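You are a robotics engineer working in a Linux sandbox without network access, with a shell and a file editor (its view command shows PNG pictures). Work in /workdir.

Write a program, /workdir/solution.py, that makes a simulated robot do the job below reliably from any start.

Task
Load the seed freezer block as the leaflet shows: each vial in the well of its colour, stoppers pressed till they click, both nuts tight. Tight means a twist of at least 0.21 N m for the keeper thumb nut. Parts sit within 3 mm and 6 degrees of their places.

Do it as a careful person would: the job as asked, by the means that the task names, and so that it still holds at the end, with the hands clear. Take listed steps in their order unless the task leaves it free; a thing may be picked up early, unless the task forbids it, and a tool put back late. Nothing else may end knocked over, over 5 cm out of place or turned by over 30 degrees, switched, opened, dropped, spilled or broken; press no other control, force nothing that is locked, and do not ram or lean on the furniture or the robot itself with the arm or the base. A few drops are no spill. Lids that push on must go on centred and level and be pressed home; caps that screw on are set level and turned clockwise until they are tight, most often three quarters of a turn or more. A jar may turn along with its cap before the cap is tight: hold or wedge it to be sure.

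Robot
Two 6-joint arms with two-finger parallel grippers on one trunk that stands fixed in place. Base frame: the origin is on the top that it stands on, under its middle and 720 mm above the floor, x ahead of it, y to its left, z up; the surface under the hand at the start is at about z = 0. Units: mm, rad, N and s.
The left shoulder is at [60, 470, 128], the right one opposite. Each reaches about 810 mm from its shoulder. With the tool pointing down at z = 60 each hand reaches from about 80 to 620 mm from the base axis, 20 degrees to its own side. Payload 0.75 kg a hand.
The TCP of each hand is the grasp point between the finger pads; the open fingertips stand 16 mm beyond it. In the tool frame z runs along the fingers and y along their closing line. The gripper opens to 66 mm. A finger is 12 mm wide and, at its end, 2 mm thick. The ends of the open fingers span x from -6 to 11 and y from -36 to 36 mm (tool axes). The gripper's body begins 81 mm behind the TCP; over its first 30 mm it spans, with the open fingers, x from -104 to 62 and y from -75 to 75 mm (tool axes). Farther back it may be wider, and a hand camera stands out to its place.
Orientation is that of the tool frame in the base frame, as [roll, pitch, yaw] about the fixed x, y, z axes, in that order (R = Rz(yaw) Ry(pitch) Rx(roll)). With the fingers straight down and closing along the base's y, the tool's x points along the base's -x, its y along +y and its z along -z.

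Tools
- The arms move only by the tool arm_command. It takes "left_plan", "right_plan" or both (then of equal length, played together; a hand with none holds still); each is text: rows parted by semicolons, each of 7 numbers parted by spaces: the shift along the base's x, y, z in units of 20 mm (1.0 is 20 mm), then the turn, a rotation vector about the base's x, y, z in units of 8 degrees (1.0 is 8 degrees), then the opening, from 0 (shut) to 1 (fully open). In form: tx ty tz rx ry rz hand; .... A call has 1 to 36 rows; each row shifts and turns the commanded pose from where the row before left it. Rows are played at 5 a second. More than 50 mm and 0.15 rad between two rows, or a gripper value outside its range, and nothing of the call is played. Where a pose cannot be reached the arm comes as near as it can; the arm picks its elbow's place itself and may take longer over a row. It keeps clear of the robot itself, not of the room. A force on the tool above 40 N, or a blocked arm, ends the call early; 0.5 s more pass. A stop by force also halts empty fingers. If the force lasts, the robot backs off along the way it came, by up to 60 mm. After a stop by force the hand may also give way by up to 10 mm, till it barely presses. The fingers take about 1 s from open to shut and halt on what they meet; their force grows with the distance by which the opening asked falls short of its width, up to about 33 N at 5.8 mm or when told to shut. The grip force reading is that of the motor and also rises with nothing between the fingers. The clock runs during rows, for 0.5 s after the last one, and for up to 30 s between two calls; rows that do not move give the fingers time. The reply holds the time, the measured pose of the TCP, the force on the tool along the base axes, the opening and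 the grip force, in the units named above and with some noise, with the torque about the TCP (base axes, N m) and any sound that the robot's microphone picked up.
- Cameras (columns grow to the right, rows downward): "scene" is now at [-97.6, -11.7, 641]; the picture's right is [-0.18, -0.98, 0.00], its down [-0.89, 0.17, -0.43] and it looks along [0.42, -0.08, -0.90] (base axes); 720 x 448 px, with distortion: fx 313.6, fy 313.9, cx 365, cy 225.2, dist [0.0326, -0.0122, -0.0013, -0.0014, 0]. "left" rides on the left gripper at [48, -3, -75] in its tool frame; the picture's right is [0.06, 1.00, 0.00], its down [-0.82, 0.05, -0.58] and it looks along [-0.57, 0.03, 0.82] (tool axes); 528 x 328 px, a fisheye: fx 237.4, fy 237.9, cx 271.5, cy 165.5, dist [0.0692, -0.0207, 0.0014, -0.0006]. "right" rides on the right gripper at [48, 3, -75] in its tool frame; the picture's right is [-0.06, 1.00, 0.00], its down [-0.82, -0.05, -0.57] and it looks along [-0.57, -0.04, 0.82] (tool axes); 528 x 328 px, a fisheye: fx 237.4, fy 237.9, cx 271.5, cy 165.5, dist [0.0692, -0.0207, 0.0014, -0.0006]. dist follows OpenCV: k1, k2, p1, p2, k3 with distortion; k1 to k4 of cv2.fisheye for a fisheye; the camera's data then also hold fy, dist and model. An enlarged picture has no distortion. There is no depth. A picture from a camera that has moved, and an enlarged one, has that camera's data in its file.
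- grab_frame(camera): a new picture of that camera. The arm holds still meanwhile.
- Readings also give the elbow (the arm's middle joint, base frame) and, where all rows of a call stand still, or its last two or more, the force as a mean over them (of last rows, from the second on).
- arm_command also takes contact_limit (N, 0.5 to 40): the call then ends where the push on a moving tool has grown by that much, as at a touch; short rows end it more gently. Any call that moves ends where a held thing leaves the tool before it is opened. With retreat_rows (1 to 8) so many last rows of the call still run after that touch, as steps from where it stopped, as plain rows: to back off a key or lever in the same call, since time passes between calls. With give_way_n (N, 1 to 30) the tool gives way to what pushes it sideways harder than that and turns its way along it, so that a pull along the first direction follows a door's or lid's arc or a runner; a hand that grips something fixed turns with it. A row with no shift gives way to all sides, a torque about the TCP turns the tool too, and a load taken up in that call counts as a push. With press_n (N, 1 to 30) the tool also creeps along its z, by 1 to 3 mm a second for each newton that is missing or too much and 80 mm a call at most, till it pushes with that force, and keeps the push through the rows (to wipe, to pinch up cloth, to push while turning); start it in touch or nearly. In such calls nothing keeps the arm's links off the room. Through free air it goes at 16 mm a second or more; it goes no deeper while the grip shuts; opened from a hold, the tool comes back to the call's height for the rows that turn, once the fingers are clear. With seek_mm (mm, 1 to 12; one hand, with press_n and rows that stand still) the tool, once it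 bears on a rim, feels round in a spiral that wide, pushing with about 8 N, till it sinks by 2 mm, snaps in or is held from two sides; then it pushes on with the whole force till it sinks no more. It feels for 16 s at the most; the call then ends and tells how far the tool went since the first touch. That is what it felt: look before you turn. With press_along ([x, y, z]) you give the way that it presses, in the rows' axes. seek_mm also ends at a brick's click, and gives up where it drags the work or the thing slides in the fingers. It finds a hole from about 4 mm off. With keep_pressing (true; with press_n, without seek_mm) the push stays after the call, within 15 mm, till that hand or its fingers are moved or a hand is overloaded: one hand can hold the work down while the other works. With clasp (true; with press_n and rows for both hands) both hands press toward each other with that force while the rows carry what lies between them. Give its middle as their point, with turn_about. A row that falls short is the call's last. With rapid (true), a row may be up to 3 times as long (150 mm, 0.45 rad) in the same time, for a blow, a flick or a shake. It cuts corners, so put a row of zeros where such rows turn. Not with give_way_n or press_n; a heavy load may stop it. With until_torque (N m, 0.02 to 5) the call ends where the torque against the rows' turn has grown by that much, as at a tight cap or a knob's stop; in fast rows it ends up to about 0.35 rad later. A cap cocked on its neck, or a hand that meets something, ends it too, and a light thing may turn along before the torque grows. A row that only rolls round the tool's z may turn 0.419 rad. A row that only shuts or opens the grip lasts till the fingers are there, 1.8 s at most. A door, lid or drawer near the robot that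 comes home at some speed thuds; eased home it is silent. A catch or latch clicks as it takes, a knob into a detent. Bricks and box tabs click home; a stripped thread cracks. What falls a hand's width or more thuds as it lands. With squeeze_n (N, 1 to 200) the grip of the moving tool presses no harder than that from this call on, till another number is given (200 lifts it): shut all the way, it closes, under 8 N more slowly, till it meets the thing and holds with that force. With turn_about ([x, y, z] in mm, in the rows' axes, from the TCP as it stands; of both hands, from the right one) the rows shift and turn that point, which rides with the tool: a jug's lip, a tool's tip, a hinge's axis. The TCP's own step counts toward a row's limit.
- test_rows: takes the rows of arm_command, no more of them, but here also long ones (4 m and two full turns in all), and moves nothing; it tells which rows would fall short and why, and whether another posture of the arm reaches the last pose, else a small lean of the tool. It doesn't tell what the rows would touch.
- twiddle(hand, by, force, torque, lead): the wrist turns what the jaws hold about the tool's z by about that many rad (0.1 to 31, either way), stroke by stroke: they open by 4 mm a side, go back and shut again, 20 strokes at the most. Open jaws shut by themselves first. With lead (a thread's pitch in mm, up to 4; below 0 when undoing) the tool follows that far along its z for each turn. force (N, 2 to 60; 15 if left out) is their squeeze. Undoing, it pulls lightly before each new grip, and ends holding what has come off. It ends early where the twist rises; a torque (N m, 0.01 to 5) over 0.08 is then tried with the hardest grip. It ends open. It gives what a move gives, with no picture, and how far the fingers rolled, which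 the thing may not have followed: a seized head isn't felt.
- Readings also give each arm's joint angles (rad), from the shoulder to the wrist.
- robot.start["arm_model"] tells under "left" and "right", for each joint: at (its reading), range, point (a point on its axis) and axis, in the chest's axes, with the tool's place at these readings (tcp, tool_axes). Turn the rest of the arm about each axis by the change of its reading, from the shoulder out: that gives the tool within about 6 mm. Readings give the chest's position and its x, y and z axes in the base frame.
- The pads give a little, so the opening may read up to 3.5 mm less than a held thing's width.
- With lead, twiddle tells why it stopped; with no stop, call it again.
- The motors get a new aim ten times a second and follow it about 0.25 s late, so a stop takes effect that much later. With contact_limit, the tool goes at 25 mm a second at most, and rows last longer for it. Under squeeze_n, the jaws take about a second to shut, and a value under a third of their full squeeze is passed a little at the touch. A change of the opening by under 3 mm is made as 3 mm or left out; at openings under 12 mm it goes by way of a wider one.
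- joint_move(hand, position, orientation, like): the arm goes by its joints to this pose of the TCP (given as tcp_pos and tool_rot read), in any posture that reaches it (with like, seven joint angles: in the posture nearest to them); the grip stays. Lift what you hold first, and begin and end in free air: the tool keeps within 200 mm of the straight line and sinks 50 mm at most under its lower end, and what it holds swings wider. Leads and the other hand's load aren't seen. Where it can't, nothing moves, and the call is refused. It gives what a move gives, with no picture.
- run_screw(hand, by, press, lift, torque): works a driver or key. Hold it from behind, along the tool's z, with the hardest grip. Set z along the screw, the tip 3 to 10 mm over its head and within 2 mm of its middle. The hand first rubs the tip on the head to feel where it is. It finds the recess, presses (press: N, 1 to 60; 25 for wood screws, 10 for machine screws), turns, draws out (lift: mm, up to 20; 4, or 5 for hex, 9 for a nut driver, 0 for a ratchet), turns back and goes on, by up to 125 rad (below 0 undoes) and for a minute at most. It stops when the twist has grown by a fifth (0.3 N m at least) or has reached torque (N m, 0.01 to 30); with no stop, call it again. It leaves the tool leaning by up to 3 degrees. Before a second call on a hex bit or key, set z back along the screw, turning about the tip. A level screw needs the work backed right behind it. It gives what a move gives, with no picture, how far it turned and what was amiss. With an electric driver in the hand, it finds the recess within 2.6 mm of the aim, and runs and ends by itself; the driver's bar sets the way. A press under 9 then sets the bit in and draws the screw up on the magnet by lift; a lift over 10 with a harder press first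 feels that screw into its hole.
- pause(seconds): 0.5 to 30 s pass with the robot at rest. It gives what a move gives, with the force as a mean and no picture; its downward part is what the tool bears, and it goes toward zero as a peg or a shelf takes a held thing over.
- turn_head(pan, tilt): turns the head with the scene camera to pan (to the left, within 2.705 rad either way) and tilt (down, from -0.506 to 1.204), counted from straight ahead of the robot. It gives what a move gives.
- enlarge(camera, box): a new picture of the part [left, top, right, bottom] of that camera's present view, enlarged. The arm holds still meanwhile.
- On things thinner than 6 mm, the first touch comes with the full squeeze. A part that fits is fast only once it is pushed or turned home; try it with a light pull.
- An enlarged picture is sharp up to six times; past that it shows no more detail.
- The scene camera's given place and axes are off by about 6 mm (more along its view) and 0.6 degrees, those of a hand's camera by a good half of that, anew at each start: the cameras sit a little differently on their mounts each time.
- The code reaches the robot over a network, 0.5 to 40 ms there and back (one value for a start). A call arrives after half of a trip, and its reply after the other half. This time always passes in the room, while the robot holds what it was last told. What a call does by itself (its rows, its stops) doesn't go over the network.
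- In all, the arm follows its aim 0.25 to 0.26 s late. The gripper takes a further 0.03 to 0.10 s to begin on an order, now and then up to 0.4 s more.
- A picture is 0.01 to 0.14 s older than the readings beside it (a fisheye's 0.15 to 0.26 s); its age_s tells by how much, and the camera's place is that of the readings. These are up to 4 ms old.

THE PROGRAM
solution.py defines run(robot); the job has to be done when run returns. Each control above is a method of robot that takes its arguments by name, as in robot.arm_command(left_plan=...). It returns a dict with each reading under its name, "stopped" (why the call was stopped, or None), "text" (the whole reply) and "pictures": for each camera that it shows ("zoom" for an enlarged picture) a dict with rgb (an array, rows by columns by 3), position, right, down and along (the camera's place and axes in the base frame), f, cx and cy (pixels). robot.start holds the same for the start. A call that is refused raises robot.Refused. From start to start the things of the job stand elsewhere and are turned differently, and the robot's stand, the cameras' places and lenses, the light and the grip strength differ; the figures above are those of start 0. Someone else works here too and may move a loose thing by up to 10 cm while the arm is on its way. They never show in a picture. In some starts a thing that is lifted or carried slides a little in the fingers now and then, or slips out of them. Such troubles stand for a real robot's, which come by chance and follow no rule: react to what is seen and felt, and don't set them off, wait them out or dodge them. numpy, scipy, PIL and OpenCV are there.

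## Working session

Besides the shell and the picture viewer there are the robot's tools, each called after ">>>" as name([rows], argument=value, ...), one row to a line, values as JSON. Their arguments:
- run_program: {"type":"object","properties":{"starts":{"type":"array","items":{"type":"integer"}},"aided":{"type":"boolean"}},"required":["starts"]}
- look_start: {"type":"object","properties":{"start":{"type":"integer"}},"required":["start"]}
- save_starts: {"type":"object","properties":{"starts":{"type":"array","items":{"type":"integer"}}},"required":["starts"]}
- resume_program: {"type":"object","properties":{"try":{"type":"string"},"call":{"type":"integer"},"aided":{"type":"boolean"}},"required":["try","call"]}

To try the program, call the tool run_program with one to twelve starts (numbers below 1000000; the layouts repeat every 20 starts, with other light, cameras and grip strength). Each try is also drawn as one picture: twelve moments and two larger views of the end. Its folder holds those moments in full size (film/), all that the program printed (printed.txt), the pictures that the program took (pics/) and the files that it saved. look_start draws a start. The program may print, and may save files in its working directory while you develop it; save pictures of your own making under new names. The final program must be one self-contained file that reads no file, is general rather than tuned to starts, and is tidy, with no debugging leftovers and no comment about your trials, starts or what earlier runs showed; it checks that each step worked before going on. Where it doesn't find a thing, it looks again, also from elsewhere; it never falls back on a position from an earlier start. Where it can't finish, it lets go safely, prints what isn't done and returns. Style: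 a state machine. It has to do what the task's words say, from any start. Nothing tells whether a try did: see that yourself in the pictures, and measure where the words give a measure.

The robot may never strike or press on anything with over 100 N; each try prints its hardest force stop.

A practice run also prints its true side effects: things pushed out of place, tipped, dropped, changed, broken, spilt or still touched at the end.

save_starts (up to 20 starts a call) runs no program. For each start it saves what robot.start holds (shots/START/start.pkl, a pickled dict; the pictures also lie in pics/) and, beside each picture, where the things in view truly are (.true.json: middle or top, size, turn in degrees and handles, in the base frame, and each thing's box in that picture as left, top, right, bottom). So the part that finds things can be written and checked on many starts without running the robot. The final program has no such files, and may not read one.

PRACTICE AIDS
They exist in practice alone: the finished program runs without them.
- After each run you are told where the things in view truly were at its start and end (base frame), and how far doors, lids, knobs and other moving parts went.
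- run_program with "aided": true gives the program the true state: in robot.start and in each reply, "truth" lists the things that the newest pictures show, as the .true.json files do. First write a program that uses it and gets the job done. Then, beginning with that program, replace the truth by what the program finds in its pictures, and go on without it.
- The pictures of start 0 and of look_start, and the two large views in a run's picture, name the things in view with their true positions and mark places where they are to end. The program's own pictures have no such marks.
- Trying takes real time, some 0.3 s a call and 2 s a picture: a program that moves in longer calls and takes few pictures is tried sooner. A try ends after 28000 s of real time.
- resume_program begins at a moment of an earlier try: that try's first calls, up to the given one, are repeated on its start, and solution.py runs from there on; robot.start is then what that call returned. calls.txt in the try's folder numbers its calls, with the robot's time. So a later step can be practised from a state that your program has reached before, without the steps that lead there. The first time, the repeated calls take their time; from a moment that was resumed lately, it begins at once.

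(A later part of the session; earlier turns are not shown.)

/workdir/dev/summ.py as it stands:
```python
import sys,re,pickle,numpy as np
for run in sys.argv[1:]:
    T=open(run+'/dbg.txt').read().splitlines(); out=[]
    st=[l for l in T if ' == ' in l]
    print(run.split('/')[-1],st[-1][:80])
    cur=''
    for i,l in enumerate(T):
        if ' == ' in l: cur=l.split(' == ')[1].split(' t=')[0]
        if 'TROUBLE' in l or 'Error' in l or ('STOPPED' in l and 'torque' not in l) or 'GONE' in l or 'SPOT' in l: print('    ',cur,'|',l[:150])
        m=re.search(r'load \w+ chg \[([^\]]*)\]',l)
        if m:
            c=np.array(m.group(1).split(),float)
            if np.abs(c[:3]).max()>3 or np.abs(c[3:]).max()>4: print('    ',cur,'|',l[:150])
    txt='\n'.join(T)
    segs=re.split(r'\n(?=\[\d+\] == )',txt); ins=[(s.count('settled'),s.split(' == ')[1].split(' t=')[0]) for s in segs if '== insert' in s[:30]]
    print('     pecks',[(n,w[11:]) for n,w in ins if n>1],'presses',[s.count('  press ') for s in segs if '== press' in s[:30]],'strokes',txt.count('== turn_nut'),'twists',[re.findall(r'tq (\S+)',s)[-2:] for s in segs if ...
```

>>> run_program(starts=[81,82,83,84,85,86,89,93,94,95,96,98], aided=true)

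```text
start 81: the program ran to its end; ended at 1207 s after 751 calls; force stops 0; side effects: none; picture: runs/041_start81/film.png
truly, at the start (base frame, mm): seed freezer block middle [292.0, 41.0, 50.0], turned -79.0 degrees; seed vial middle [66.0, 309.0, 31.0], turned 163.0 degrees; seed vial middle [466.0, 238.0, 31.0], turned 131.0 degrees; seed vial middle [383.0, 329.0, 31.0], turned 84.0 degrees; seed vial middle [433.0, 141.0, 31.0], turned -2.0 degrees; seed vial middle [143.0, 160.0, 31.0], turned -109.0 degrees; seed vial middle [445.0, 187.0, 31.0], turned 68.0 degrees; seed vial middle [264.0, 487.0, 31.0], turned 171.0 degrees; silica gel cartridge middle [429.0, 66.0, 36.0], turned -144.0 degrees; keeper plate middle [431.0, -99.0, 12.0], turned 89.0 degrees; stopper middle [118.0, 72.0, 10.0], turned -9.0 degrees; stopper middle [289.0, -370.0, 10.0], turned 23.0 degrees; stopper middle [23.0, -311.0, 10.0], turned -18.0 degrees; stopper middle [289.0, -204.0, 10.0], turned -128.0 degrees; stopper middle [292.0, -307.0, 10.0], turned -174.0 degrees; stopper middle [129.0, -205.0, 10.0], turned 106.0 degrees
truly, at the end (base frame, mm): seed freezer block middle [291.0, 41.0, 50.0], turned -79.0 degrees; seed vial middle [254.0, 104.0, 41.0], turned 122.0 degrees; seed vial middle [263.0, 59.0, 41.0], turned 105.0 degrees; seed vial middle [272.0, 14.0, 41.0], turned 43.0 degrees; seed vial middle [281.0, -32.0, 41.0], turned 31.0 degrees; seed vial middle [301.0, 113.0, 41.0], turned -89.0 degrees; seed vial middle [310.0, 68.0, 41.0], turned 57.0 degrees; seed vial middle [319.0, 22.0, 41.0], turned 106.0 degrees; silica gel cartridge middle [328.0, -22.0, 46.0], turned -140.0 degrees; keeper plate middle [291.0, 40.0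, 96.0], turned 101.0 degrees; stopper middle [301.0, 113.0, 74.0], turned 17.0 degrees; stopper middle [263.0, 59.0, 74.0], turned 65.0 degrees; stopper middle [281.0, -32.0, 74.0], turned -58.0 degrees; stopper middle [254.0, 104.0, 74.0], turned -123.0 degrees; stopper middle [272.0, 14.0, 74.0], turned -140.0 degrees; stopper middle [319.0, 22.0, 74.0], turned 96.0 degrees
The block is loaded.

start 82: the program ran to its end; ended at 1432 s after 995 calls; force stops 1, the hardest at 43 N; side effects: none; picture: runs/041_start82/film.png
truly, at the start (base frame, mm): seed freezer block middle [379.0, 124.0, 50.0], turned 174.0 degrees; seed vial middle [202.0, 287.0, 31.0], turned 97.0 degrees; seed vial middle [379.0, 1.0, 31.0], turned -102.0 degrees; seed vial middle [583.0, 108.0, 31.0], turned -102.0 degrees; seed vial middle [517.0, 451.0, 31.0], turned -82.0 degrees; seed vial middle [469.0, 243.0, 31.0], turned -81.0 degrees; seed vial middle [629.0, 314.0, 31.0], turned -49.0 degrees; seed vial middle [557.0, 293.0, 31.0], turned -78.0 degrees; silica gel cartridge middle [557.0, 397.0, 36.0], turned 8.0 degrees; keeper plate middle [485.0, -216.0, 12.0], turned 74.0 degrees; stopper middle [462.0, -29.0, 10.0], turned -164.0 degrees; stopper middle [225.0, 13.0, 10.0], turned -127.0 degrees; stopper middle [143.0, 66.0, 10.0], turned -156.0 degrees; stopper middle [368.0, -139.0, 10.0], turned 166.0 degrees; stopper middle [235.0, -102.0, 10.0], turned 72.0 degrees; stopper middle [309.0, -155.0, 10.0], turned 146.0 degrees
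truly, at the end (base frame, mm): seed freezer block middle [379.0, 127.0, 50.0], turned 174.0 degrees; seed vial middle [450.0, 143.0, 41.0], turned 74.0 degrees; seed vial middle [405.0, 148.0, 41.0], turned -86.0 degrees; seed vial middle [359.0, 154.0, 41.0], turned -116.0 degrees; seed vial middle [313.0, 159.0, 41.0], turned -129.0 degrees; seed vial middle [444.0, 96.0, 41.0], turned -79.0 degrees; seed vial middle [399.0, 100.0, 41.0], turned -95.0 degrees; seed vial middle [353.0, 105.0, 41.0], turned -77.0 degrees; silica gel cartridge middle [307.0, 111.0, 46.0], turned -28.0 degrees; keeper plate middle [379.0, 126.0, 96.0], turned 173.0 degrees; stopper middle [399.0, 100.0, 74.0], turned -157.0 degrees; stopper middle [444.0, 96.0, 74.0], turned -90.0 degrees; stopper middle [353.0, 105.0, 74.0], turned -134.0 degrees; stopper middle [359.0, 154.0, 74.0], turned -52.0 degrees; stopper middle [450.0, 143.0, 74.0], turned 101.0 degrees; stopper middle [405.0, 148.0, 74.0], turned 152.0 degrees
While fitting the yellow vial's stopper: the stopper isn't where it was
While fitting the keeper plate: the left arm was stopped by a force
The block is loaded.

start 83: the program ran to its end; ended at 1246 s after 811 calls; force stops 0; side effects: none; picture: runs/041_start83/film.png
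truly, at the start (base frame, mm): seed freezer block middle [352.0, -22.0, 50.0], turned -90.0 degrees; seed vial middle [467.0, 6.0, 31.0], turned -61.0 degrees; seed vial middle [215.0, 108.0, 31.0], turned 15.0 degrees; seed vial middle [452.0, 54.0, 31.0], turned 159.0 degrees; seed vial middle [480.0, 313.0, 31.0], turned -131.0 degrees; seed vial middle [533.0, 92.0, 31.0], turned -122.0 degrees; seed vial middle [342.0, 412.0, 31.0], turned -45.0 degrees; seed vial middle [463.0, 103.0, 31.0], turned -162.0 degrees; silica gel cartridge middle [401.0, 142.0, 36.0], turned -140.0 degrees; keeper plate middle [453.0, -438.0, 12.0], turned -153.0 degrees; stopper middle [97.0, -317.0, 10.0], turned 45.0 degrees; stopper middle [154.0, -210.0, 10.0], turned 169.0 degrees; stopper middle [476.0, -104.0, 10.0], turned -88.0 degrees; stopper middle [325.0, -311.0, 10.0], turned -85.0 degrees; stopper middle [203.0, -328.0, 10.0], turned -179.0 degrees; stopper middle [250.0, -131.0, 10.0], turned -111.0 degrees
truly, at the end (base frame, mm): seed freezer block middle [349.0, -22.0, 50.0], turned -90.0 degrees; seed vial middle [325.0, 47.0, 41.0], turned -68.0 degrees; seed vial middle [325.0, 2.0, 41.0], turned 29.0 degrees; seed vial middle [325.0, -44.0, 41.0], turned 151.0 degrees; seed vial middle [325.0, -91.0, 41.0], turned -175.0 degrees; seed vial middle [373.0, 47.0, 41.0], turned 169.0 degrees; seed vial middle [373.0, 1.0, 41.0], turned -82.0 degrees; seed vial middle [374.0, -45.0, 41.0], turned -175.0 degrees; silica gel cartridge middle [373.0, -91.0, 46.0], turned -160.0 degrees; keeper plate middle [348.0, -23.0, 96.0], turned -90.0 degrees; stopper middle [325.0, -44.0, 74.0], turned 23.0 degrees; stopper middle [373.0, 1.0, 74.0], turned 152.0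 degrees; stopper middle [373.0, 47.0, 74.0], turned -85.0 degrees; stopper middle [374.0, -45.0, 74.0], turned -61.0 degrees; stopper middle [325.0, 2.0, 74.0], turned -155.0 degrees; stopper middle [325.0, 47.0, 74.0], turned -107.0 degrees
While fitting the orange vial's stopper: the stopper isn't where it was
The block is loaded.

start 84: the program ran to its end; ended at 1501 s after 963 calls; force stops 0; side effects: none; picture: runs/041_start84/film.png
truly, at the start (base frame, mm): seed freezer block middle [375.0, 76.0, 50.0], turned 172.0 degrees; seed vial middle [276.0, 424.0, 31.0], turned 120.0 degrees; seed vial middle [157.0, 88.0, 31.0], turned -83.0 degrees; seed vial middle [167.0, 245.0, 31.0], turned -173.0 degrees; seed vial middle [559.0, 122.0, 31.0], turned 15.0 degrees; seed vial middle [568.0, 223.0, 31.0], turned -105.0 degrees; seed vial middle [209.0, 82.0, 31.0], turned 33.0 degrees; seed vial middle [489.0, 253.0, 31.0], turned 0.0 degrees; silica gel cartridge middle [573.0, 282.0, 36.0], turned -164.0 degrees; keeper plate middle [559.0, -351.0, 12.0], turned 163.0 degrees; stopper middle [311.0, -285.0, 10.0], turned -115.0 degrees; stopper middle [230.0, -134.0, 10.0], turned -29.0 degrees; stopper middle [223.0, -77.0, 10.0], turned 143.0 degrees; stopper middle [329.0, -192.0, 10.0], turned 109.0 degrees; stopper middle [551.0, -86.0, 10.0], turned 38.0 degrees; stopper middle [455.0, -95.0, 10.0], turned 35.0 degrees
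truly, at the end (base frame, mm): seed freezer block middle [375.0, 78.0, 50.0], turned 173.0 degrees; seed vial middle [446.0, 93.0, 41.0], turned 59.0 degrees; seed vial middle [400.0, 100.0, 41.0], turned -57.0 degrees; seed vial middle [356.0, 105.0, 41.0], turned -153.0 degrees; seed vial middle [310.0, 111.0, 41.0], turned -130.0 degrees; seed vial middle [441.0, 46.0, 41.0], turned -135.0 degrees; seed vial middle [395.0, 52.0, 41.0], turned 48.0 degrees; seed vial middle [349.0, 58.0, 41.0], turned -32.0 degrees; silica gel cartridge middle [303.0, 63.0, 46.0], turned 54.0 degrees; keeper plate middle [374.0, 79.0, 96.0], turned 173.0 degrees; stopper middle [310.0, 111.0, 74.0], turned 49.0 degrees; stopper middle [349.0, 58.0, 74.0], turned -3.0 degrees; stopper middle [400.0, 100.0, 74.0], turned 172.0 degrees; stopper middle [446.0, 93.0, 74.0], turned -19.0 degrees; stopper middle [356.0, 105.0, 74.0], turned 62.0 degrees; stopper middle [441.0, 46.0, 74.0], turned 41.0 degrees
While fitting the orange vial's stopper: the stopper isn't where it was
The block is loaded.

start 85: the program ran to its end; ended at 1276 s after 808 calls; force stops 0; side effects: none; picture: runs/041_start85/film.png
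truly, at the start (base frame, mm): seed freezer block middle [381.0, -54.0, 50.0], turned -92.0 degrees; seed vial middle [515.0, 339.0, 31.0], turned 88.0 degrees; seed vial middle [448.0, 225.0, 31.0], turned -46.0 degrees; seed vial middle [281.0, -65.0, 31.0], turned 121.0 degrees; seed vial middle [247.0, 19.0, 31.0], turned -123.0 degrees; seed vial middle [564.0, 128.0, 31.0], turned -171.0 degrees; seed vial middle [568.0, -10.0, 31.0], turned -26.0 degrees; seed vial middle [167.0, 261.0, 31.0], turned 55.0 degrees; silica gel cartridge middle [518.0, 39.0, 36.0], turned -23.0 degrees; keeper plate middle [500.0, -442.0, 12.0], turned -109.0 degrees; stopper middle [225.0, -33.0, 10.0], turned -38.0 degrees; stopper middle [326.0, -224.0, 10.0], turned -69.0 degrees; stopper middle [79.0, -125.0, 10.0], turned 68.0 degrees; stopper middle [502.0, -8.0, 10.0], turned 98.0 degrees; stopper middle [245.0, -203.0, 10.0], turned 103.0 degrees; stopper middle [340.0, -271.0, 10.0], turned 172.0 degrees
truly, at the end (base frame, mm): seed freezer block middle [380.0, -54.0, 50.0], turned -92.0 degrees; seed vial middle [358.0, 16.0, 41.0], turned 109.0 degrees; seed vial middle [357.0, -31.0, 41.0], turned -79.0 degrees; seed vial middle [356.0, -76.0, 41.0], turned 102.0 degrees; seed vial middle [355.0, -122.0, 41.0], turned -54.0 degrees; seed vial middle [407.0, 14.0, 41.0], turned 100.0 degrees; seed vial middle [405.0, -32.0, 41.0], turned -12.0 degrees; seed vial middle [404.0, -78.0, 41.0], turned 36.0 degrees; silica gel cartridge middle [403.0, -123.0, 47.0], turned -11.0 degrees; keeper plate middle [380.0, -55.0, 96.0], turned -92.0 degrees; stopper middle [405.0, -32.0, 74.0], turned -55.0 degrees; stopper middle [404.0, -78.0, 74.0], turned -64.0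 degrees; stopper middle [356.0, -76.0, 74.0], turned 36.0 degrees; stopper middle [355.0, -122.0, 74.0], turned 48.0 degrees; stopper middle [358.0, 16.0, 74.0], turned 100.0 degrees; stopper middle [357.0, -31.0, 74.0], turned -168.0 degrees
The block is loaded.

start 86: the program ran to its end; ended at 1310 s after 826 calls; force stops 0; side effects: none; picture: runs/041_start86/film.png
truly, at the start (base frame, mm): seed freezer block middle [383.0, -37.0, 50.0], turned -90.0 degrees; seed vial middle [262.0, 387.0, 31.0], turned 149.0 degrees; seed vial middle [212.0, 256.0, 31.0], turned 156.0 degrees; seed vial middle [475.0, 199.0, 31.0], turned -130.0 degrees; seed vial middle [285.0, -70.0, 31.0], turned -47.0 degrees; seed vial middle [486.0, 44.0, 31.0], turned -146.0 degrees; seed vial middle [551.0, -66.0, 31.0], turned -95.0 degrees; seed vial middle [509.0, 309.0, 31.0], turned -15.0 degrees; silica gel cartridge middle [546.0, 29.0, 36.0], turned 23.0 degrees; keeper plate middle [433.0, -448.0, 12.0], turned 113.0 degrees; stopper middle [201.0, 81.0, 10.0], turned 136.0 degrees; stopper middle [514.0, -249.0, 10.0], turned -73.0 degrees; stopper middle [370.0, -262.0, 10.0], turned -52.0 degrees; stopper middle [548.0, -157.0, 10.0], turned -67.0 degrees; stopper middle [551.0, -18.0, 10.0], turned 96.0 degrees; stopper middle [497.0, -17.0, 10.0], turned 146.0 degrees
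truly, at the end (base frame, mm): seed freezer block middle [383.0, -37.0, 50.0], turned -90.0 degrees; seed vial middle [359.0, 33.0, 41.0], turned 178.0 degrees; seed vial middle [359.0, -14.0, 41.0], turned 148.0 degrees; seed vial middle [359.0, -59.0, 41.0], turned -168.0 degrees; seed vial middle [359.0, -105.0, 41.0], turned 34.0 degrees; seed vial middle [408.0, 32.0, 41.0], turned -131.0 degrees; seed vial middle [408.0, -14.0, 41.0], turned -80.0 degrees; seed vial middle [407.0, -60.0, 41.0], turned -71.0 degrees; silica gel cartridge middle [407.0, -107.0, 47.0], turned 6.0 degrees; keeper plate middle [384.0, -37.0, 96.0], turned 90.0 degrees; stopper middle [359.0, 33.0, 74.0], turned 151.0 degrees; stopper middle [359.0, -14.0, 74.0], turned -44.0 degrees; stopper middle [407.0, -60.0, 74.0], turned -29.0 degrees; stopper middle [408.0, -14.0, 74.0], turned -44.0 degrees; stopper middle [408.0, 32.0, 74.0], turned 90.0 degrees; stopper middle [359.0, -105.0, 74.0], turned 95.0 degrees
While fitting the purple vial's stopper: the stopper isn't where it was
The block is loaded.

start 89: the program ran to its end; ended at 1374 s after 924 calls; force stops 1, the hardest at 40 N; side effects: none; picture: runs/041_start89/film.png
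truly, at the start (base frame, mm): seed freezer block middle [370.0, 89.0, 50.0], turned -81.0 degrees; seed vial middle [274.0, 285.0, 31.0], turned -155.0 degrees; seed vial middle [128.0, 275.0, 31.0], turned -124.0 degrees; seed vial middle [509.0, 492.0, 31.0], turned 139.0 degrees; seed vial middle [580.0, 357.0, 31.0], turned 108.0 degrees; seed vial middle [162.0, 105.0, 31.0], turned -98.0 degrees; seed vial middle [519.0, 80.0, 31.0], turned 35.0 degrees; seed vial middle [350.0, 513.0, 31.0], turned -155.0 degrees; silica gel cartridge middle [442.0, 404.0, 36.0], turned -82.0 degrees; keeper plate middle [489.0, -256.0, 12.0], turned -47.0 degrees; stopper middle [518.0, -16.0, 10.0], turned -89.0 degrees; stopper middle [193.0, -163.0, 10.0], turned 22.0 degrees; stopper middle [307.0, -92.0, 10.0], turned -42.0 degrees; stopper middle [253.0, 34.0, 10.0], turned -46.0 degrees; stopper middle [242.0, 156.0, 10.0], turned 144.0 degrees; stopper middle [538.0, -79.0, 10.0], turned -109.0 degrees
truly, at the end (base frame, mm): seed freezer block middle [365.0, 87.0, 50.0], turned -83.0 degrees; seed vial middle [334.0, 152.0, 41.0], turned -72.0 degrees; seed vial middle [339.0, 107.0, 41.0], turned -170.0 degrees; seed vial middle [344.0, 62.0, 41.0], turned 77.0 degrees; seed vial middle [350.0, 15.0, 41.0], turned 53.0 degrees; seed vial middle [382.0, 157.0, 41.0], turned -69.0 degrees; seed vial middle [387.0, 112.0, 41.0], turned -27.0 degrees; seed vial middle [392.0, 67.0, 41.0], turned 143.0 degrees; silica gel cartridge middle [397.0, 21.0, 46.0], turned -100.0 degrees; keeper plate middle [366.0, 87.0, 96.0], turned -83.0 degrees; stopper middle [350.0, 15.0, 74.0], turned -92.0 degrees; stopper middle [344.0, 62.0, 74.0], turned -119.0 degrees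; stopper middle [334.0, 152.0, 74.0], turned -36.0 degrees; stopper middle [382.0, 157.0, 74.0], turned -24.0 degrees; stopper middle [387.0, 112.0, 74.0], turned 158.0 degrees; stopper middle [339.0, 107.0, 74.0], turned -80.0 degrees
While fitting the first nut: the nut isn't where it was
While fitting the second nut: the fingers don't get round the nut
While fitting the second nut: the right arm was stopped by a force
The block is loaded.

start 93: the program ran to its end; ended at 1240 s after 785 calls; force stops 0; side effects: none; picture: runs/041_start93/film.png
truly, at the start (base frame, mm): seed freezer block middle [312.0, 41.0, 50.0], turned -86.0 degrees; seed vial middle [419.0, 248.0, 31.0], turned 99.0 degrees; seed vial middle [419.0, 97.0, 31.0], turned 37.0 degrees; seed vial middle [320.0, 422.0, 31.0], turned 40.0 degrees; seed vial middle [272.0, 468.0, 31.0], turned 20.0 degrees; seed vial middle [215.0, -205.0, 31.0], turned -83.0 degrees; seed vial middle [501.0, 14.0, 31.0], turned 9.0 degrees; seed vial middle [80.0, 58.0, 31.0], turned 139.0 degrees; silica gel cartridge middle [505.0, 317.0, 36.0], turned 173.0 degrees; keeper plate middle [453.0, -334.0, 12.0], turned 21.0 degrees; stopper middle [294.0, -159.0, 10.0], turned 146.0 degrees; stopper middle [196.0, 101.0, 10.0], turned 112.0 degrees; stopper middle [362.0, -127.0, 10.0], turned 116.0 degrees; stopper middle [145.0, 79.0, 10.0], turned 98.0 degrees; stopper middle [462.0, -143.0, 10.0], turned -81.0 degrees; stopper middle [478.0, -68.0, 10.0], turned 141.0 degrees
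truly, at the end (base frame, mm): seed freezer block middle [310.0, 41.0, 50.0], turned -86.0 degrees; seed vial middle [282.0, 108.0, 41.0], turned -2.0 degrees; seed vial middle [285.0, 62.0, 41.0], turned 72.0 degrees; seed vial middle [288.0, 17.0, 41.0], turned -5.0 degrees; seed vial middle [291.0, -30.0, 41.0], turned -36.0 degrees; seed vial middle [330.0, 111.0, 41.0], turned 60.0 degrees; seed vial middle [333.0, 66.0, 41.0], turned 103.0 degrees; seed vial middle [336.0, 20.0, 41.0], turned 175.0 degrees; silica gel cartridge middle [339.0, -27.0, 46.0], turned 117.0 degrees; keeper plate middle [310.0, 40.0, 96.0], turned 94.0 degrees; stopper middle [285.0, 62.0, 74.0], turned 166.0 degrees; stopper middle [330.0, 111.0, 74.0], turned 130.0 degrees; stopper middle [282.0, 108.0, 74.0], turned 133.0 degrees; stopper middle [333.0, 66.0, 74.0], turned 116.0 degrees; stopper middle [288.0, 17.0, 74.0], turned -54.0 degrees; stopper middle [336.0, 20.0, 74.0], turned 153.0 degrees
The block is loaded.

start 94: the program ran to its end; ended at 1372 s after 919 calls; force stops 0; side effects: none; picture: runs/041_start94/film.png
truly, at the start (base frame, mm): seed freezer block middle [344.0, 10.0, 50.0], turned -13.0 degrees; seed vial middle [263.0, 152.0, 31.0], turned 139.0 degrees; seed vial middle [113.0, 125.0, 31.0], turned 144.0 degrees; seed vial middle [143.0, 351.0, 31.0], turned -86.0 degrees; seed vial middle [464.0, 304.0, 31.0], turned -54.0 degrees; seed vial middle [176.0, 140.0, 31.0], turned 103.0 degrees; seed vial middle [330.0, 136.0, 31.0], turned -131.0 degrees; seed vial middle [411.0, 382.0, 31.0], turned 18.0 degrees; silica gel cartridge middle [434.0, 132.0, 36.0], turned 70.0 degrees; keeper plate middle [505.0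, -231.0, 12.0], turned 82.0 degrees; stopper middle [135.0, -163.0, 10.0], turned -94.0 degrees; stopper middle [272.0, -223.0, 10.0], turned 16.0 degrees; stopper middle [367.0, -257.0, 10.0], turned -134.0 degrees; stopper middle [333.0, -156.0, 10.0], turned 107.0 degrees; stopper middle [159.0, -287.0, 10.0], turned -119.0 degrees; stopper middle [245.0, -318.0, 10.0], turned 115.0 degrees
truly, at the end (base frame, mm): seed freezer block middle [344.0, 8.0, 50.0], turned -15.0 degrees; seed vial middle [272.0, 3.0, 41.0], turned 116.0 degrees; seed vial middle [316.0, -9.0, 41.0], turned -171.0 degrees; seed vial middle [361.0, -21.0, 41.0], turned 135.0 degrees; seed vial middle [405.0, -33.0, 41.0], turned -39.0 degrees; seed vial middle [284.0, 49.0, 41.0], turned 146.0 degrees; seed vial middle [329.0, 38.0, 41.0], turned -138.0 degrees; seed vial middle [373.0, 26.0, 41.0], turned -26.0 degrees; silica gel cartridge middle [417.0, 13.0, 46.0], turned 61.0 degrees; keeper plate middle [343.0, 7.0, 96.0], turned -15.0 degrees; stopper middle [272.0, 3.0, 74.0], turned -113.0 degrees; stopper middle [405.0, -33.0, 74.0], turned 15.0 degrees; stopper middle [373.0, 26.0, 74.0], turned -103.0 degrees; stopper middle [329.0, 38.0, 74.0], turned 128.0 degrees; stopper middle [361.0, -21.0, 74.0], turned -119.0 degrees; stopper middle [316.0, -9.0, 74.0], turned 146.0 degrees
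The block is loaded.

start 95: the program ran to its end; ended at 1450 s after 965 calls; force stops 0; side effects: none; picture: runs/041_start95/film.png
truly, at the start (base frame, mm): seed freezer block middle [375.0, -22.0, 50.0], turned 0.0 degrees; seed vial middle [424.0, 324.0, 31.0], turned 131.0 degrees; seed vial middle [388.0, 142.0, 31.0], turned -123.0 degrees; seed vial middle [477.0, 113.0, 31.0], turned 7.0 degrees; seed vial middle [472.0, 328.0, 31.0], turned -166.0 degrees; seed vial middle [480.0, 68.0, 31.0], turned 1.0 degrees; seed vial middle [309.0, 433.0, 31.0], turned -100.0 degrees; seed vial middle [156.0, 40.0, 31.0], turned 43.0 degrees; silica gel cartridge middle [371.0, 81.0, 36.0], turned 92.0 degrees; keeper plate middle [496.0, -288.0, 12.0], turned 5.0 degrees; stopper middle [123.0, -63.0, 10.0], turned 31.0 degrees; stopper middle [118.0, -113.0, 10.0], turned 174.0 degrees; stopper middle [337.0, -180.0, 10.0], turned 134.0 degrees; stopper middle [305.0, -370.0, 10.0], turned 72.0 degrees; stopper middle [337.0, 129.0, 10.0], turned 61.0 degrees; stopper middle [463.0, -181.0, 10.0], turned 33.0 degrees
truly, at the end (base frame, mm): seed freezer block middle [375.0, -27.0, 50.0], turned -3.0 degrees; seed vial middle [306.0, -47.0, 41.0], turned 85.0 degrees; seed vial middle [351.0, -49.0, 41.0], turned -171.0 degrees; seed vial middle [397.0, -52.0, 41.0], turned -47.0 degrees; seed vial middle [443.0, -54.0, 41.0], turned 91.0 degrees; seed vial middle [307.0, 0.0, 41.0], turned -32.0 degrees; seed vial middle [354.0, -2.0, 41.0], turned -103.0 degrees; seed vial middle [400.0, -4.0, 41.0], turned -20.0 degrees; silica gel cartridge middle [446.0, -7.0, 47.0], turned 111.0 degrees; keeper plate middle [374.0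, -28.0, 96.0], turned -3.0 degrees; stopper middle [443.0, -54.0, 74.0], turned -11.0 degrees; stopper middle [306.0, -47.0, 74.0], turned 155.0 degrees; stopper middle [354.0, -2.0, 74.0], turned 129.0 degrees; stopper middle [397.0, -52.0, 74.0], turned 69.0 degrees; stopper middle [307.0, 0.0, 74.0], turned 52.0 degrees; stopper middle [400.0, -4.0, 74.0], turned 32.0 degrees
The block is loaded.

start 96: the program ran to its end; ended at 1193 s after 701 calls; force stops 0; side effects: none; picture: runs/041_start96/film.png
truly, at the start (base frame, mm): seed freezer block middle [164.0, 9.0, 50.0], turned -91.0 degrees; seed vial middle [342.0, -103.0, 31.0], turned 54.0 degrees; seed vial middle [469.0, 279.0, 31.0], turned -75.0 degrees; seed vial middle [445.0, 343.0, 31.0], turned -32.0 degrees; seed vial middle [437.0, 171.0, 31.0], turned 89.0 degrees; seed vial middle [391.0, 167.0, 31.0], turned 142.0 degrees; seed vial middle [460.0, 122.0, 31.0], turned 129.0 degrees; seed vial middle [393.0, 261.0, 31.0], turned -16.0 degrees; silica gel cartridge middle [437.0, 410.0, 36.0], turned -65.0 degrees; keeper plate middle [455.0, -320.0, 12.0], turned -90.0 degrees; stopper middle [190.0, -359.0, 10.0], turned 163.0 degrees; stopper middle [296.0, -228.0, 10.0], turned 168.0 degrees; stopper middle [303.0, -273.0, 10.0], turned -180.0 degrees; stopper middle [353.0, -234.0, 10.0], turned 104.0 degrees; stopper middle [243.0, -363.0, 10.0], turned -74.0 degrees; stopper middle [297.0, -402.0, 10.0], turned -93.0 degrees
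truly, at the end (base frame, mm): seed freezer block middle [164.0, 8.0, 50.0], turned -91.0 degrees; seed vial middle [141.0, 78.0, 41.0], turned 46.0 degrees; seed vial middle [140.0, 32.0, 41.0], turned -39.0 degrees; seed vial middle [140.0, -14.0, 41.0], turned -78.0 degrees; seed vial middle [140.0, -60.0, 41.0], turned 51.0 degrees; seed vial middle [189.0, 77.0, 41.0], turned 111.0 degrees; seed vial middle [189.0, 31.0, 41.0], turned 97.0 degrees; seed vial middle [188.0, -14.0, 41.0], turned -62.0 degrees; silica gel cartridge middle [187.0, -61.0, 46.0], turned -126.0 degrees; keeper plate middle [164.0, 8.0, 96.0], turned -91.0 degrees; stopper middle [140.0, -14.0, 74.0], turned -159.0 degrees; stopper middle [189.0, 31.0, 74.0], turned -162.0 degrees; stopper middle [188.0, -14.0, 74.0], turned -142.0 degrees; stopper middle [189.0, 77.0, 74.0], turned 142.0 degrees; stopper middle [141.0, 78.0, 74.0], turned -22.0 degrees; stopper middle [140.0, 32.0, 74.0], turned -26.0 degrees
The block is loaded.

start 98: the program ran to its end; ended at 1258 s after 796 calls; force stops 0; side effects: none; picture: runs/041_start98/film.png
truly, at the start (base frame, mm): seed freezer block middle [150.0, -29.0, 50.0], turned -84.0 degrees; seed vial middle [336.0, 179.0, 31.0], turned -138.0 degrees; seed vial middle [138.0, 315.0, 31.0], turned -148.0 degrees; seed vial middle [488.0, 413.0, 31.0], turned 43.0 degrees; seed vial middle [387.0, 410.0, 31.0], turned 162.0 degrees; seed vial middle [454.0, 21.0, 31.0], turned 77.0 degrees; seed vial middle [535.0, 245.0, 31.0], turned -97.0 degrees; seed vial middle [275.0, -18.0, 31.0], turned -127.0 degrees; silica gel cartridge middle [352.0, 61.0, 36.0], turned 17.0 degrees; keeper plate middle [446.0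, -206.0, 12.0], turned 101.0 degrees; stopper middle [287.0, -94.0, 10.0], turned -81.0 degrees; stopper middle [100.0, -239.0, 10.0], turned 36.0 degrees; stopper middle [66.0, -305.0, 10.0], turned 114.0 degrees; stopper middle [329.0, -18.0, 10.0], turned 64.0 degrees; stopper middle [258.0, -339.0, 10.0], turned -97.0 degrees; stopper middle [379.0, -40.0, 10.0], turned -106.0 degrees
truly, at the end (base frame, mm): seed freezer block middle [150.0, -29.0, 50.0], turned -85.0 degrees; seed vial middle [119.0, 38.0, 41.0], turned -50.0 degrees; seed vial middle [123.0, -8.0, 41.0], turned -151.0 degrees; seed vial middle [128.0, -55.0, 41.0], turned -19.0 degrees; seed vial middle [132.0, -100.0, 41.0], turned 123.0 degrees; seed vial middle [167.0, 42.0, 41.0], turned 41.0 degrees; seed vial middle [171.0, -4.0, 41.0], turned 118.0 degrees; seed vial middle [176.0, -49.0, 41.0], turned -112.0 degrees; silica gel cartridge middle [180.0, -96.0, 46.0], turned -7.0 degrees; keeper plate middle [150.0, -30.0, 96.0], turned 95.0 degrees; stopper middle [167.0, 42.0, 74.0], turned -60.0 degrees; stopper middle [176.0, -49.0, 74.0], turned 36.0 degrees; stopper middle [123.0, -8.0, 74.0], turned 103.0 degrees; stopper middle [171.0, -4.0, 74.0], turned 81.0 degrees; stopper middle [128.0, -55.0, 74.0], turned -54.0 degrees; stopper middle [132.0, -100.0, 74.0], turned -78.0 degrees
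The block is loaded.
```

```bash
cd /workdir; python3 dev/summ.py runs/041_* | cut -c1-260
```

```text
041_start81 [749] == finish  t=1200 cpu 49 real 1431
     carry the second nut | [641]   load nut chg [-0.46 -0.07 -3.44 -0.33 -0.93] grip pt [ 4.73 -0.11 11.71] lean 0.8 z 122.2 0.99 138 w 25.7
     pecks [(2, 'keeper plate')] presses [3, 3, 3, 0, 2, 0, 0] strokes 16 twists [['0.42', '0.41'], ['0.42', '0.59']]
041_start82 [993] == finish  t=1427 cpu 62 real 1669
     insert the purple vial | [77]   load vial chg [ 0.14 -0.28 -3.45 -0.37 -0.17] grip pt [2.96 0.07 8.36] lean 0.4 z 31.5 0.78 97 w 22.5
     grasp the purple vial's stopper | [310]   load stopper chg [ 2.22 -0.18 -0.27 -0.   -5.49] grip pt [ 1.08 -0.18  6.96] lean 4.9 z 119.4 0.75 126 w 23.1
     insert the purple vial's stopper | [319]   load stopper chg [ 4.57  0.1   3.18  0.35 -3.05] grip pt [-3.63  0.11  5.13] lean 3.7 z 65.6 0.71 125 w 23.9
     carry the red vial's stopper | [412]   load stopper chg [ 0.56 -0.06 -4.01  1.5  -0.5 ] grip pt [ 3.75 -0.31 12.65] lean 1.2 z 121.3 0.76 130 w 23.1
     insert the red vial's stopper | [415]   load stopper chg [ 3.42  0.2  -2.13 -1.03 -2.55] grip pt [ 1.74  0.17 15.54] lean 3.1 z 87.9 0.74 127 w 23.1
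     insert the red vial's stopper | [426]   load stopper chg [-3.4  -0.15  2.58  0.13  2.49] grip pt [ 3.76 -0.01 12.33] lean 3.0 z 65.8 0.95 149 w 23.9
     grasp the yellow vial's stopper | [493] TROUBLE the stopper isn't where it was
     press the green vial's stopper | [578] STOPPED arm_command stopped in row 3 (right hand): the force on the tool passed its limit at 43 N (the readings are from after the stop); the co
     choose the keeper plate | [582]   plan right 3.1 tilt 0.00 [ 482.86 -216.7    10.99] SPOT [174. -36.]
     grasp the keeper plate | [611] STOPPED arm_command stopped in row 9 (left hand): the held thing left the tool; the commanded pose is now the measured one
     grasp the keeper plate | [611] TROUBLE the left arm was stopped by a force
     pecks [(3, 'purple vial'), (3, "blue vial's stopper")] presses [2, 2, 0, 2, 2, 3, 6] strokes 25 twists [['0.46', '0.38'], ['0.43', '0.38']]
041_start83 [810] == finish  t=1242 cpu 54 real 1533
     grasp the orange vial's stopper | [315] TROUBLE the stopper isn't where it was
     grasp the blue vial's stopper | [434]   load stopper chg [ 3.09 -0.   -2.54  1.08 -2.07] grip pt [-0.1  -0.27 10.78] lean 2.7 z 124.8 0.86 143 w 23.1
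     insert the blue vial's stopper | [439]   load stopper chg [-2.    0.33  1.37  2.37  6.35] grip pt [ 1.69 -0.13  8.1 ] lean 6.8 z 86.8 0.91 149 w 23.8
     pecks [(2, 'red vial'), (2, 'first nut')] presses [0, 0, 1, 2, 3, 0, 2] strokes 16 twists [['0.40', '0.41'], ['0.43', '0.43']]
041_start84 [962] == finish  t=1496 cpu 63 real 1784
     grasp the orange vial's stopper | [299] TROUBLE the stopper isn't where it was
     insert the blue vial's stopper | [468]   load stopper chg [ 0.31 -0.12  0.59 -0.53 -5.49] grip pt [1.5  0.1  9.06] lean 5.8 z 87.4 0.93 162 w 23.1
     choose the keeper plate | [542]   plan left 13.2 tilt 0.52 [551.24  51.1    7.47] SPOT [198. -12.]
     choose the keeper plate | [558]   plan right 6.0 tilt 0.00 [ 560.29 -352.63   11.05] SPOT [ 198. -108.]
     pecks [(5, "pink vial's stopper")] presses [1, 2, 2, 0, 2, 2, 0] strokes 30 twists [['0.37', '0.39'], ['0.41', '0.47']]
041_start85 [807] == finish  t=1271 cpu 54 real 1513
     choose the second nut | [678]   plan left 3.4 tilt 0.15 [497.01 131.65   7.42] SPOT [198.  12.]
     pecks [(3, "green vial's stopper")] presses [2, 2, 3, 3, 3, 2, 2] strokes 16 twists [['0.43', '0.44'], ['0.41', '0.42']]
041_start86 [825] == finish  t=1306 cpu 56 real 1525
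     grasp the purple vial's stopper | [295] TROUBLE the stopper isn't where it was
     choose the second nut | [696]   plan left 3.2 tilt 0.00 [318.99 349.06   7.41] SPOT [198.  12.]
     pecks [(2, "green vial's stopper"), (2, 'first nut')] presses [2, 2, 2, 2, 2, 0, 0] strokes 16 twists [['0.40', '0.43'], ['0.39', '0.39']]
041_start89 [923] == finish  t=1368 cpu 59 real 1610
     grasp the first nut | [542] TROUBLE the nut isn't where it was
     regrip the second nut | [712] TROUBLE the fingers don't get round the nut
     regrip the second nut | [751] STOPPED arm_command stopped in row 5 (right hand): the force on the tool passed its limit at 40 N (the readings are from after the stop); the co
     regrip the second nut | [751] TROUBLE the right arm was stopped by a force
     pecks [(2, "yellow vial's stopper")] presses [2, 4, 0, 2, 3, 2, 0] strokes 23 twists [['0.46', '0.53'], ['0.40', '0.44']]
041_start93 [783] == finish  t=1234 cpu 51 real 1510
     approach the red vial | [168]   scan 14 -> 14 stopper[414. 144.] NEW e222 GONE nut[415. 142.]
     approach the blue vial | [197]   scan 13 -> 13 nut[414. 142.] NEW GONE stopper[414. 144.]
     pecks [] presses [1, 0, 2, 2, 0, 2, 3] strokes 16 twists [['0.38', '0.38'], ['0.43', '0.42']]
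041_start94 [917] == finish  t=1365 cpu 54 real 1641
     insert the green vial | [273]   load vial chg [ 4.03  0.11 -1.65  0.2  -1.06] grip pt [1.27 0.17 8.95] lean 1.6 z 7.6 0.68 62 w 22.4
     pecks [(2, 'keeper plate')] presses [2, 0, 0, 2, 3, 2, 2] strokes 30 twists [['0.45', '0.50'], ['0.28', '0.41'], ['0.39', '0.40']]
041_start95 [963] == finish  t=1444 cpu 58 real 1695
     choose the green vial | [256]   plan left 4.6 tilt 0.00 [476.03 325.58  30.85] SPOT [198.  12.]
     insert the yellow vial's stopper | [474]   load stopper chg [-4.03 -0.04  3.78 -0.15  3.63] grip pt [ 1.58 -0.33  8.21] lean 3.1 z 66.1 0.97 157 w 24.0
     pecks [] presses [1, 2, 1, 1, 2, 2, 1] strokes 33 twists [['0.43', '0.49'], ['0.15', '0.26'], ['0.41', '0.40']]
041_start96 [699] == finish  t=1187 cpu 49 real 1410
     pecks [] presses [0, 2, 0, 0, 3, 1, 0] strokes 16 twists [['0.42', '0.53'], ['0.41', '0.49']]
041_start98 [794] == finish  t=1252 cpu 52 real 1512
     choose the second nut | [644]   plan left 3.8 tilt -0.15 [201.25 461.41   7.38] SPOT [270.  12.]
     pecks [(2, 'keeper plate'), (2, 'second nut')] presses [2, 0, 0, 2, 3, 2, 3] strokes 16 twists [['0.40', '0.41'], ['0.41', '0.38']]
```

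View /workdir/runs/041_start89/film.png

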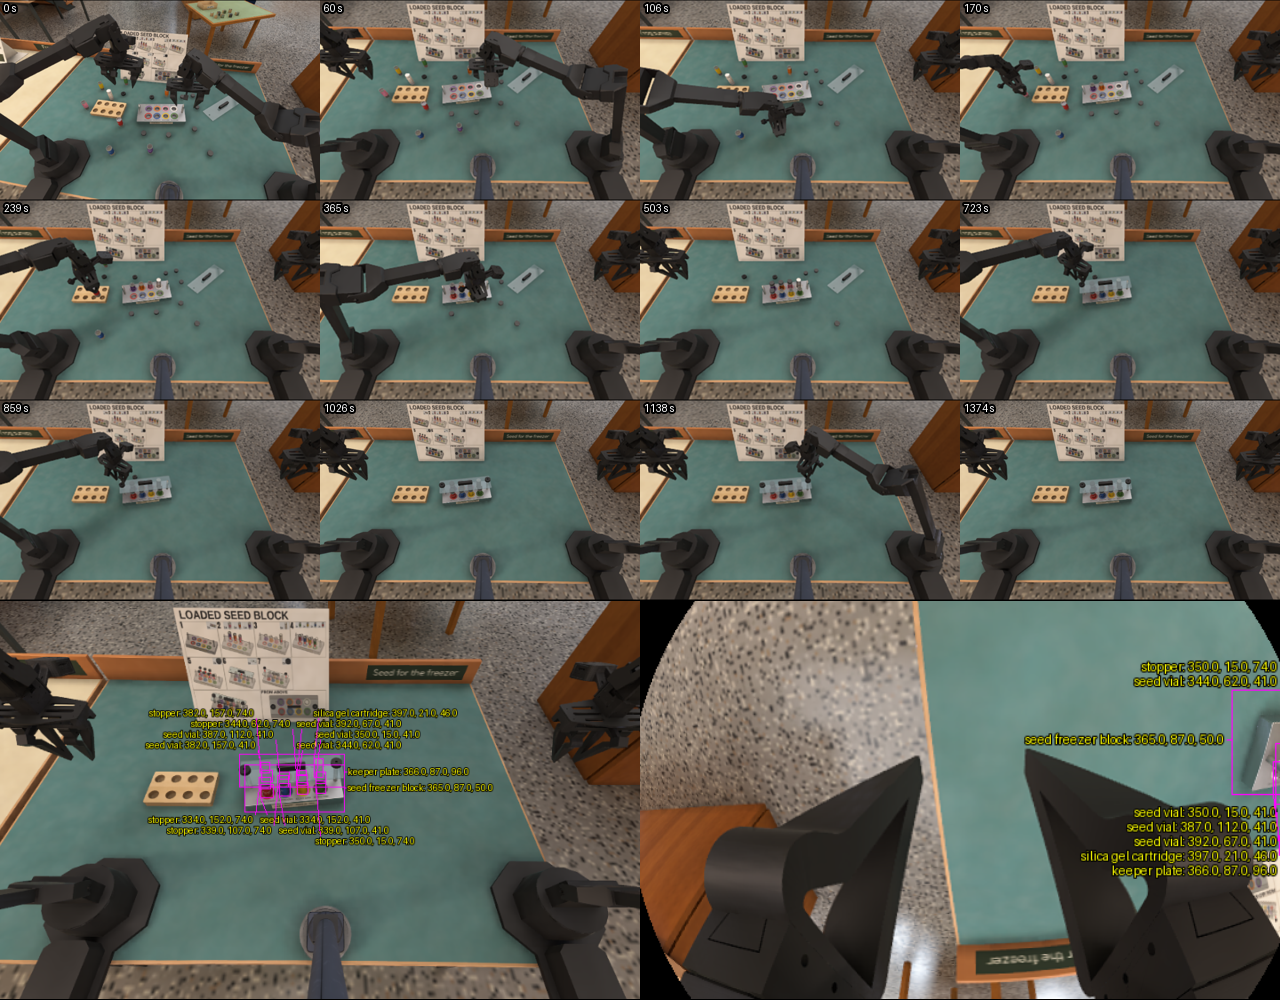

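```bash
cd /workdir && awk -F'[][]' '$2>=560 && $2<=640' runs/041_start82/dbg.txt | cut -c1-190
```

```text
[560]   load stopper chg [ 0.99  0.42 -0.3  -0.22 -0.17] grip pt [ 1.68  0.13 10.34] lean 0.5 z 89.8 0.83 146 w 23.1
[565]   settled [ 0.77 -0.09  1.22] q [ 1.24  0.92  0.86 -0.22  0.62  0.25]
[566]   push -0.5 3 miss [-0.55 -0.11  0.92] load [312.65 156.05  70.76] F [5.7, 12.9, 3.3] tq -0.06 q6 0.26 
[567]   push -1.5 1 miss [-0.02 -0.69  1.84] load [313.08 155.46  70.17] F [-2.2, -2.9, 3.2] tq 0.06 q6 0.25 
[568]   push -3.5 1 miss [ 0.06 -0.59  1.25] load [313.09 155.54  69.07] F [-2.8, -8.6, 6.8] tq -0.08 q6 0.26 
[569]   push -1.5 2 miss [1.09 0.29 4.48] load [314.26 156.76  68.38] F [3.8, 9.9, 10.1] tq -0.18 q6 0.28 
[570]   push -3.5 2 miss [1.14 0.05 4.08] load [314.21 156.54  67.97] F [-4.0, -19.4, 5.5] tq -0.28 q6 0.30 
[571]   push -6.0 2 miss [ 1.14 -0.17  3.39] load [313.96 156.35  67.27] F [-4.0, -17.1, 10.8] tq -0.35 q6 0.31 
[572]   load stopper chg [-0.17  0.08  0.06  0.3  -0.03] grip pt [ 1.78  0.13 10.17] lean 1.9 z 67.3 0.96 142 w 23.9
[572] == press the green vial's stopper t=678 cpu 41 real 756
[573]   press 6 F [4.7, 14.1, 14.8] at [313.7  156.17  66.75] 
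[574]   press 10 F [4.7, 13.1, 20.6] at [313.38 156.18  66.37] 
[575]   press 14 F [3.1, 6.0, 25.8] at [313.2  155.87  66.17] 
[576]   press 18 F [-1.5, -5.2, 31.3] at [312.94 155.72  65.78] 
[577]   press 21 F [-1.6, -6.4, 36.4] at [312.77 155.77  65.69] 
[578] STOPPED arm_command stopped in row 3 (right hand): the force on the tool passed its limit at 43 N (the readings are from after the stop); the commanded pose is now the measured one
[578]   press 24 F [-2.2, -6.3, -0.4] at [313.46 155.57  65.5 ] snap
[579]   push 0.0 1 miss [ 0.38 -0.4   0.01] load [313.82 155.16  65.5 ] F [-1.1, -3.5, -0.6] tq -0.04 q6 0.35 snap
[579] == release the green vial's stopper t=685 cpu 41 real 773
[581] == check the green vial's stopper t=688 cpu 41 real 776
[582]   find stopper off [0.75 0.76 0.74 0.  ] at [312.39 155.85  65.24] 0.85 130 truth [359. 151.  74.] 0 
[582] == choose the keeper plate t=688 cpu 41 real 777
[582]   plan right 3.1 tilt 0.00 [ 482.86 -216.7    10.99] SPOT [174. -36.]
[582] == approach the keeper plate t=688 cpu 41 real 778
[585]   scan 3 -> 3  
[585] == grasp the keeper plate t=694 cpu 42 real 782
[587]   find plate off [ 0.63 -0.18 -2.06  0.09] at [ 481.9  -217.33   -2.87] 0.94 160 truth [ 485. -216.   12.] 0 
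[588]   settled [ 0.32 -0.64  0.39] q [ 0.56  0.8   1.18 -0.02  1.15 -0.76]
[589]   find plate off [ 0.2  -0.06  0.56  0.07] at [ 482.02 -217.15   -2.31] 0.93 149 truth [ 485. -216.   12.] 0 
[592]   load plate chg [ 0.12 -0.09 -0.08 -0.58 -0.02] grip pt [1.6  0.09 7.2 ] lean 0.8 z 116.8 0.81 125 w 13.2
[592] == carry the keeper plate t=702 cpu 42 real 791
[595]   load plate chg [-0.03 -0.    0.1   0.26  0.06] grip pt [1.62 0.01 7.1 ] lean 0.5 z 128.2 0.82 126 w 13.2
[595] == set_down the keeper plate t=707 cpu 43 real 796
[597]   push -1.5 5 miss [ 0.71 -2.62  1.7 ] load [174.74 -38.69  -0.79] F [-0.3, -4.5, 15.2] tq -0.05 q6 -0.28 snap
[599] == choose the keeper plate t=715 cpu 43 real 801
[600]   plan left 0.1 tilt 0.00 [174.74 -38.69  11.5 ] 
[600] == sight_studs the keeper plate t=721 cpu 43 real 804
[603]   block left 4 [ 0.1   0.5  -0.88  0.07 -0.02 -0.16] 0.72 197
[603] == approach the keeper plate t=727 cpu 43 real 808
[605]   scan 3 -> 3  
[605] == grasp the keeper plate t=731 cpu 43 real 811
[607]   find plate off [-0.49  0.26 -1.66  0.02] at [177.55 -39.02  -1.41] 0.92 157 truth [178. -40.  12.] 0 
[608]   settled [0.41 0.85 0.83] q [-1.32  0.89  1.   -0.07  1.26  0.3 ]
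[609]   find plate off [0.13 0.1  1.06 0.03] at [177.45 -38.89  -0.35] 0.70 114 truth [178. -40.  12.] 0 
[611] STOPPED arm_command stopped in row 9 (left hand): the held thing left the tool; the commanded pose is now the measured one
[611] TROUBLE the left arm was stopped by a force
[611] == recover the keeper plate t=739 cpu 44 real 817
[625]   scan 2 -> 3 plate[176. -34.] NEW e1 
[625] == choose the keeper plate t=750 cpu 46 real 834
[625]   plan left 0.1 tilt 0.00 [176.13 -34.26  11.35] 
[625] == sight_studs the keeper plate t=750 cpu 46 real 834
[628]   block left 4 [-0.02  0.17 -1.17  0.05  0.   -0.02] 0.72 195
[628] == approach the keeper plate t=757 cpu 46 real 839
[630]   scan 3 -> 3  
[630] == grasp the keeper plate t=762 cpu 47 real 843
[632]   find plate off [-0.08 -0.03 -0.9   0.01] at [176.52 -34.02  -0.47] 0.92 157 truth [177. -35.  12.] 0 
[638]   settled [ 0.12 -1.67  1.5 ] q [-1.32  0.88  1.02 -0.07  1.25  0.28]
[639]   find plate off [ 0.02 -0.12  0.6   0.06] at [176.64 -34.     0.13] 0.69 113 truth [177. -35.  12.] 0 
```

```bash
cd /workdir && awk -F'[][]' '($2>=690 && $2<=785)' runs/041_start89/dbg.txt | cut -c1-170
```

```text
[690]   stud [-0.14 -0.49 -0.24] 0.81 87
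[692]   load nut chg [ 0.06 -0.   -0.04  0.01 -0.03] grip pt [2.76 0.08 9.24] lean 0.5 z 106.9 0.99 137 w 26.8
[694]   settled [-0.08 -0.14  0.35] q [-1.01  0.76  0.96  0.08  1.01 -0.34]
[695]   push -0.5 3 miss [ 0.05 -0.08  1.76] load [381.02 -23.01  98.77] F [0.7, -1.8, 6.0] tq -0.07 q6 -0.35 
[696]   push -1.5 2 miss [ 0.39 -0.35  0.07] load [381.24 -23.1   95.57] F [-7.2, 11.2, -1.2] tq 0.03 q6 -0.35 
[697]   push -1.5 1 miss [ 0.38 -0.46  1.87] load [381.24 -23.22  95.57] F [8.6, -11.1, 8.2] tq -0.02 q6 -0.35 
[698]   load nut chg [ 0.28  0.05 -0.03  0.21 -0.26] grip pt [2.56 0.09 9.36] lean 0.2 z 95.5 1.00 139 w 26.8
[698] == turn_nut the second nut t=985 cpu 47 real 1128
[699]   push -1.0 10 miss [-1.87  0.11 -0.4 ] load [379.48 -23.15  94.93] F [-18.7, 18.2, -5.4] tq -0.05 q6 1.21 
[699] == regrip the second nut t=988 cpu 47 real 1135
[705]   find nut off [-0.75  0.2   0.69 -0.  ] at [380.02 -22.59  95.61] 0.98 133  
[711]   settled [-0.59 -0.69 -5.26] q [ 0.96  0.95  0.61 -0.01  1.55 -2.76]
[712]   find nut off [-0.04 -0.32  0.1  -0.  ] at [379.76 -22.4   95.72] 1.00 136  
[712] TROUBLE the fingers don't get round the nut
[712] == recover the second nut t=1014 cpu 48 real 1151
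[726]   scan 0 -> 0 {'plate': 0, 'vial': 0, 'cartridge': 0, 'stopper': 0, 'nut': 0} 
[728] == check the second nut t=1033 cpu 50 real 1168
[729]   find nut off [-0.89  1.33  5.33 -0.  ] at [380.67 -22.09  94.83] 0.97 136  
[729] == regrip the second nut t=1033 cpu 50 real 1169
[731]   find nut off [-0.18 -0.43  0.28  0.  ] at [380.22 -21.97  95.11] 0.96 133  
[736]   settled [-0.17  0.72  1.07] q [ 0.92  0.87  0.73  0.12  1.42 -1.1 ]
[737]   find nut off [-0.53 -0.37 -0.24  0.  ] at [379.78 -21.49  94.86] 1.00 138  
[738] == turn_nut the second nut t=1044 cpu 50 real 1178
[739]   push -1.0 19 miss [ 0.51 -1.8   0.05] load [380.5  -23.07  94.51] F [-10.0, -20.3, -0.1] tq 0.01 q6 1.48 
[739] == regrip the second nut t=1051 cpu 50 real 1194
[743]   find nut off [-1.52  0.27  0.44  0.  ] at [379.31 -22.09  94.95] 0.96 133  
[746]   settled [-0.55  0.27 -0.77] q [ 0.92  0.88  0.73  0.12  1.42 -1.12]
[747]   find nut off [-0.13  0.07  0.07  0.  ] at [379.23 -21.96  95.02] 0.99 137  
[748] == turn_nut the second nut t=1065 cpu 51 real 1205
[749]   push -1.0 20 miss [ 0.65 -0.79  0.13] load [379.53 -23.12  94.73] F [-14.4, -25.5, -2.6] tq -0.02 q6 1.60 
[749] == regrip the second nut t=1070 cpu 51 real 1216
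[751] STOPPED arm_command stopped in row 5 (right hand): the force on the tool passed its limit at 40 N (the readings are from after the stop); the commanded pose is now 
[751] TROUBLE the right arm was stopped by a force
[751] == recover the second nut t=1072 cpu 51 real 1219
[764]   scan 0 -> 0 {'plate': 0, 'vial': 0, 'cartridge': 0, 'stopper': 0, 'nut': 0} 
[766] == check the second nut t=1088 cpu 53 real 1235
[767]   find nut off [ 0.33 -2.59  4.65  0.  ] at [377.   -23.81  94.15] 0.99 137  
[767] == regrip the second nut t=1088 cpu 53 real 1236
[769]   find nut off [ 0.46  0.2   0.52 -0.  ] at [377.26 -24.23  94.67] 0.97 134  
[775]   settled [-0.31 -0.96 -1.97] q [ 0.96  0.96  0.59 -0.02  1.56 -0.13]
[776]   find nut off [-0.45 -0.32  0.25 -0.  ] at [376.88 -23.84  94.92] 0.97 133  
[777] == turn_nut the second nut t=1099 cpu 53 real 1246
[778]   push -1.0 21 miss [-0.43 -0.66 -0.08] load [376.27 -24.46  94.4 ] F [16.8, 22.2, 6.4] tq 0.07 q6 2.61 
[778] == regrip the second nut t=1106 cpu 53 real 1263
[782]   find nut off [-0.53  0.23 -0.41 -0.  ] at [376.56 -23.96  93.99] 0.92 126  
[785]   settled [-0.18 -0.05 -0.03] q [ 0.96  0.95  0.59 -0.01  1.56 -0.13]
```

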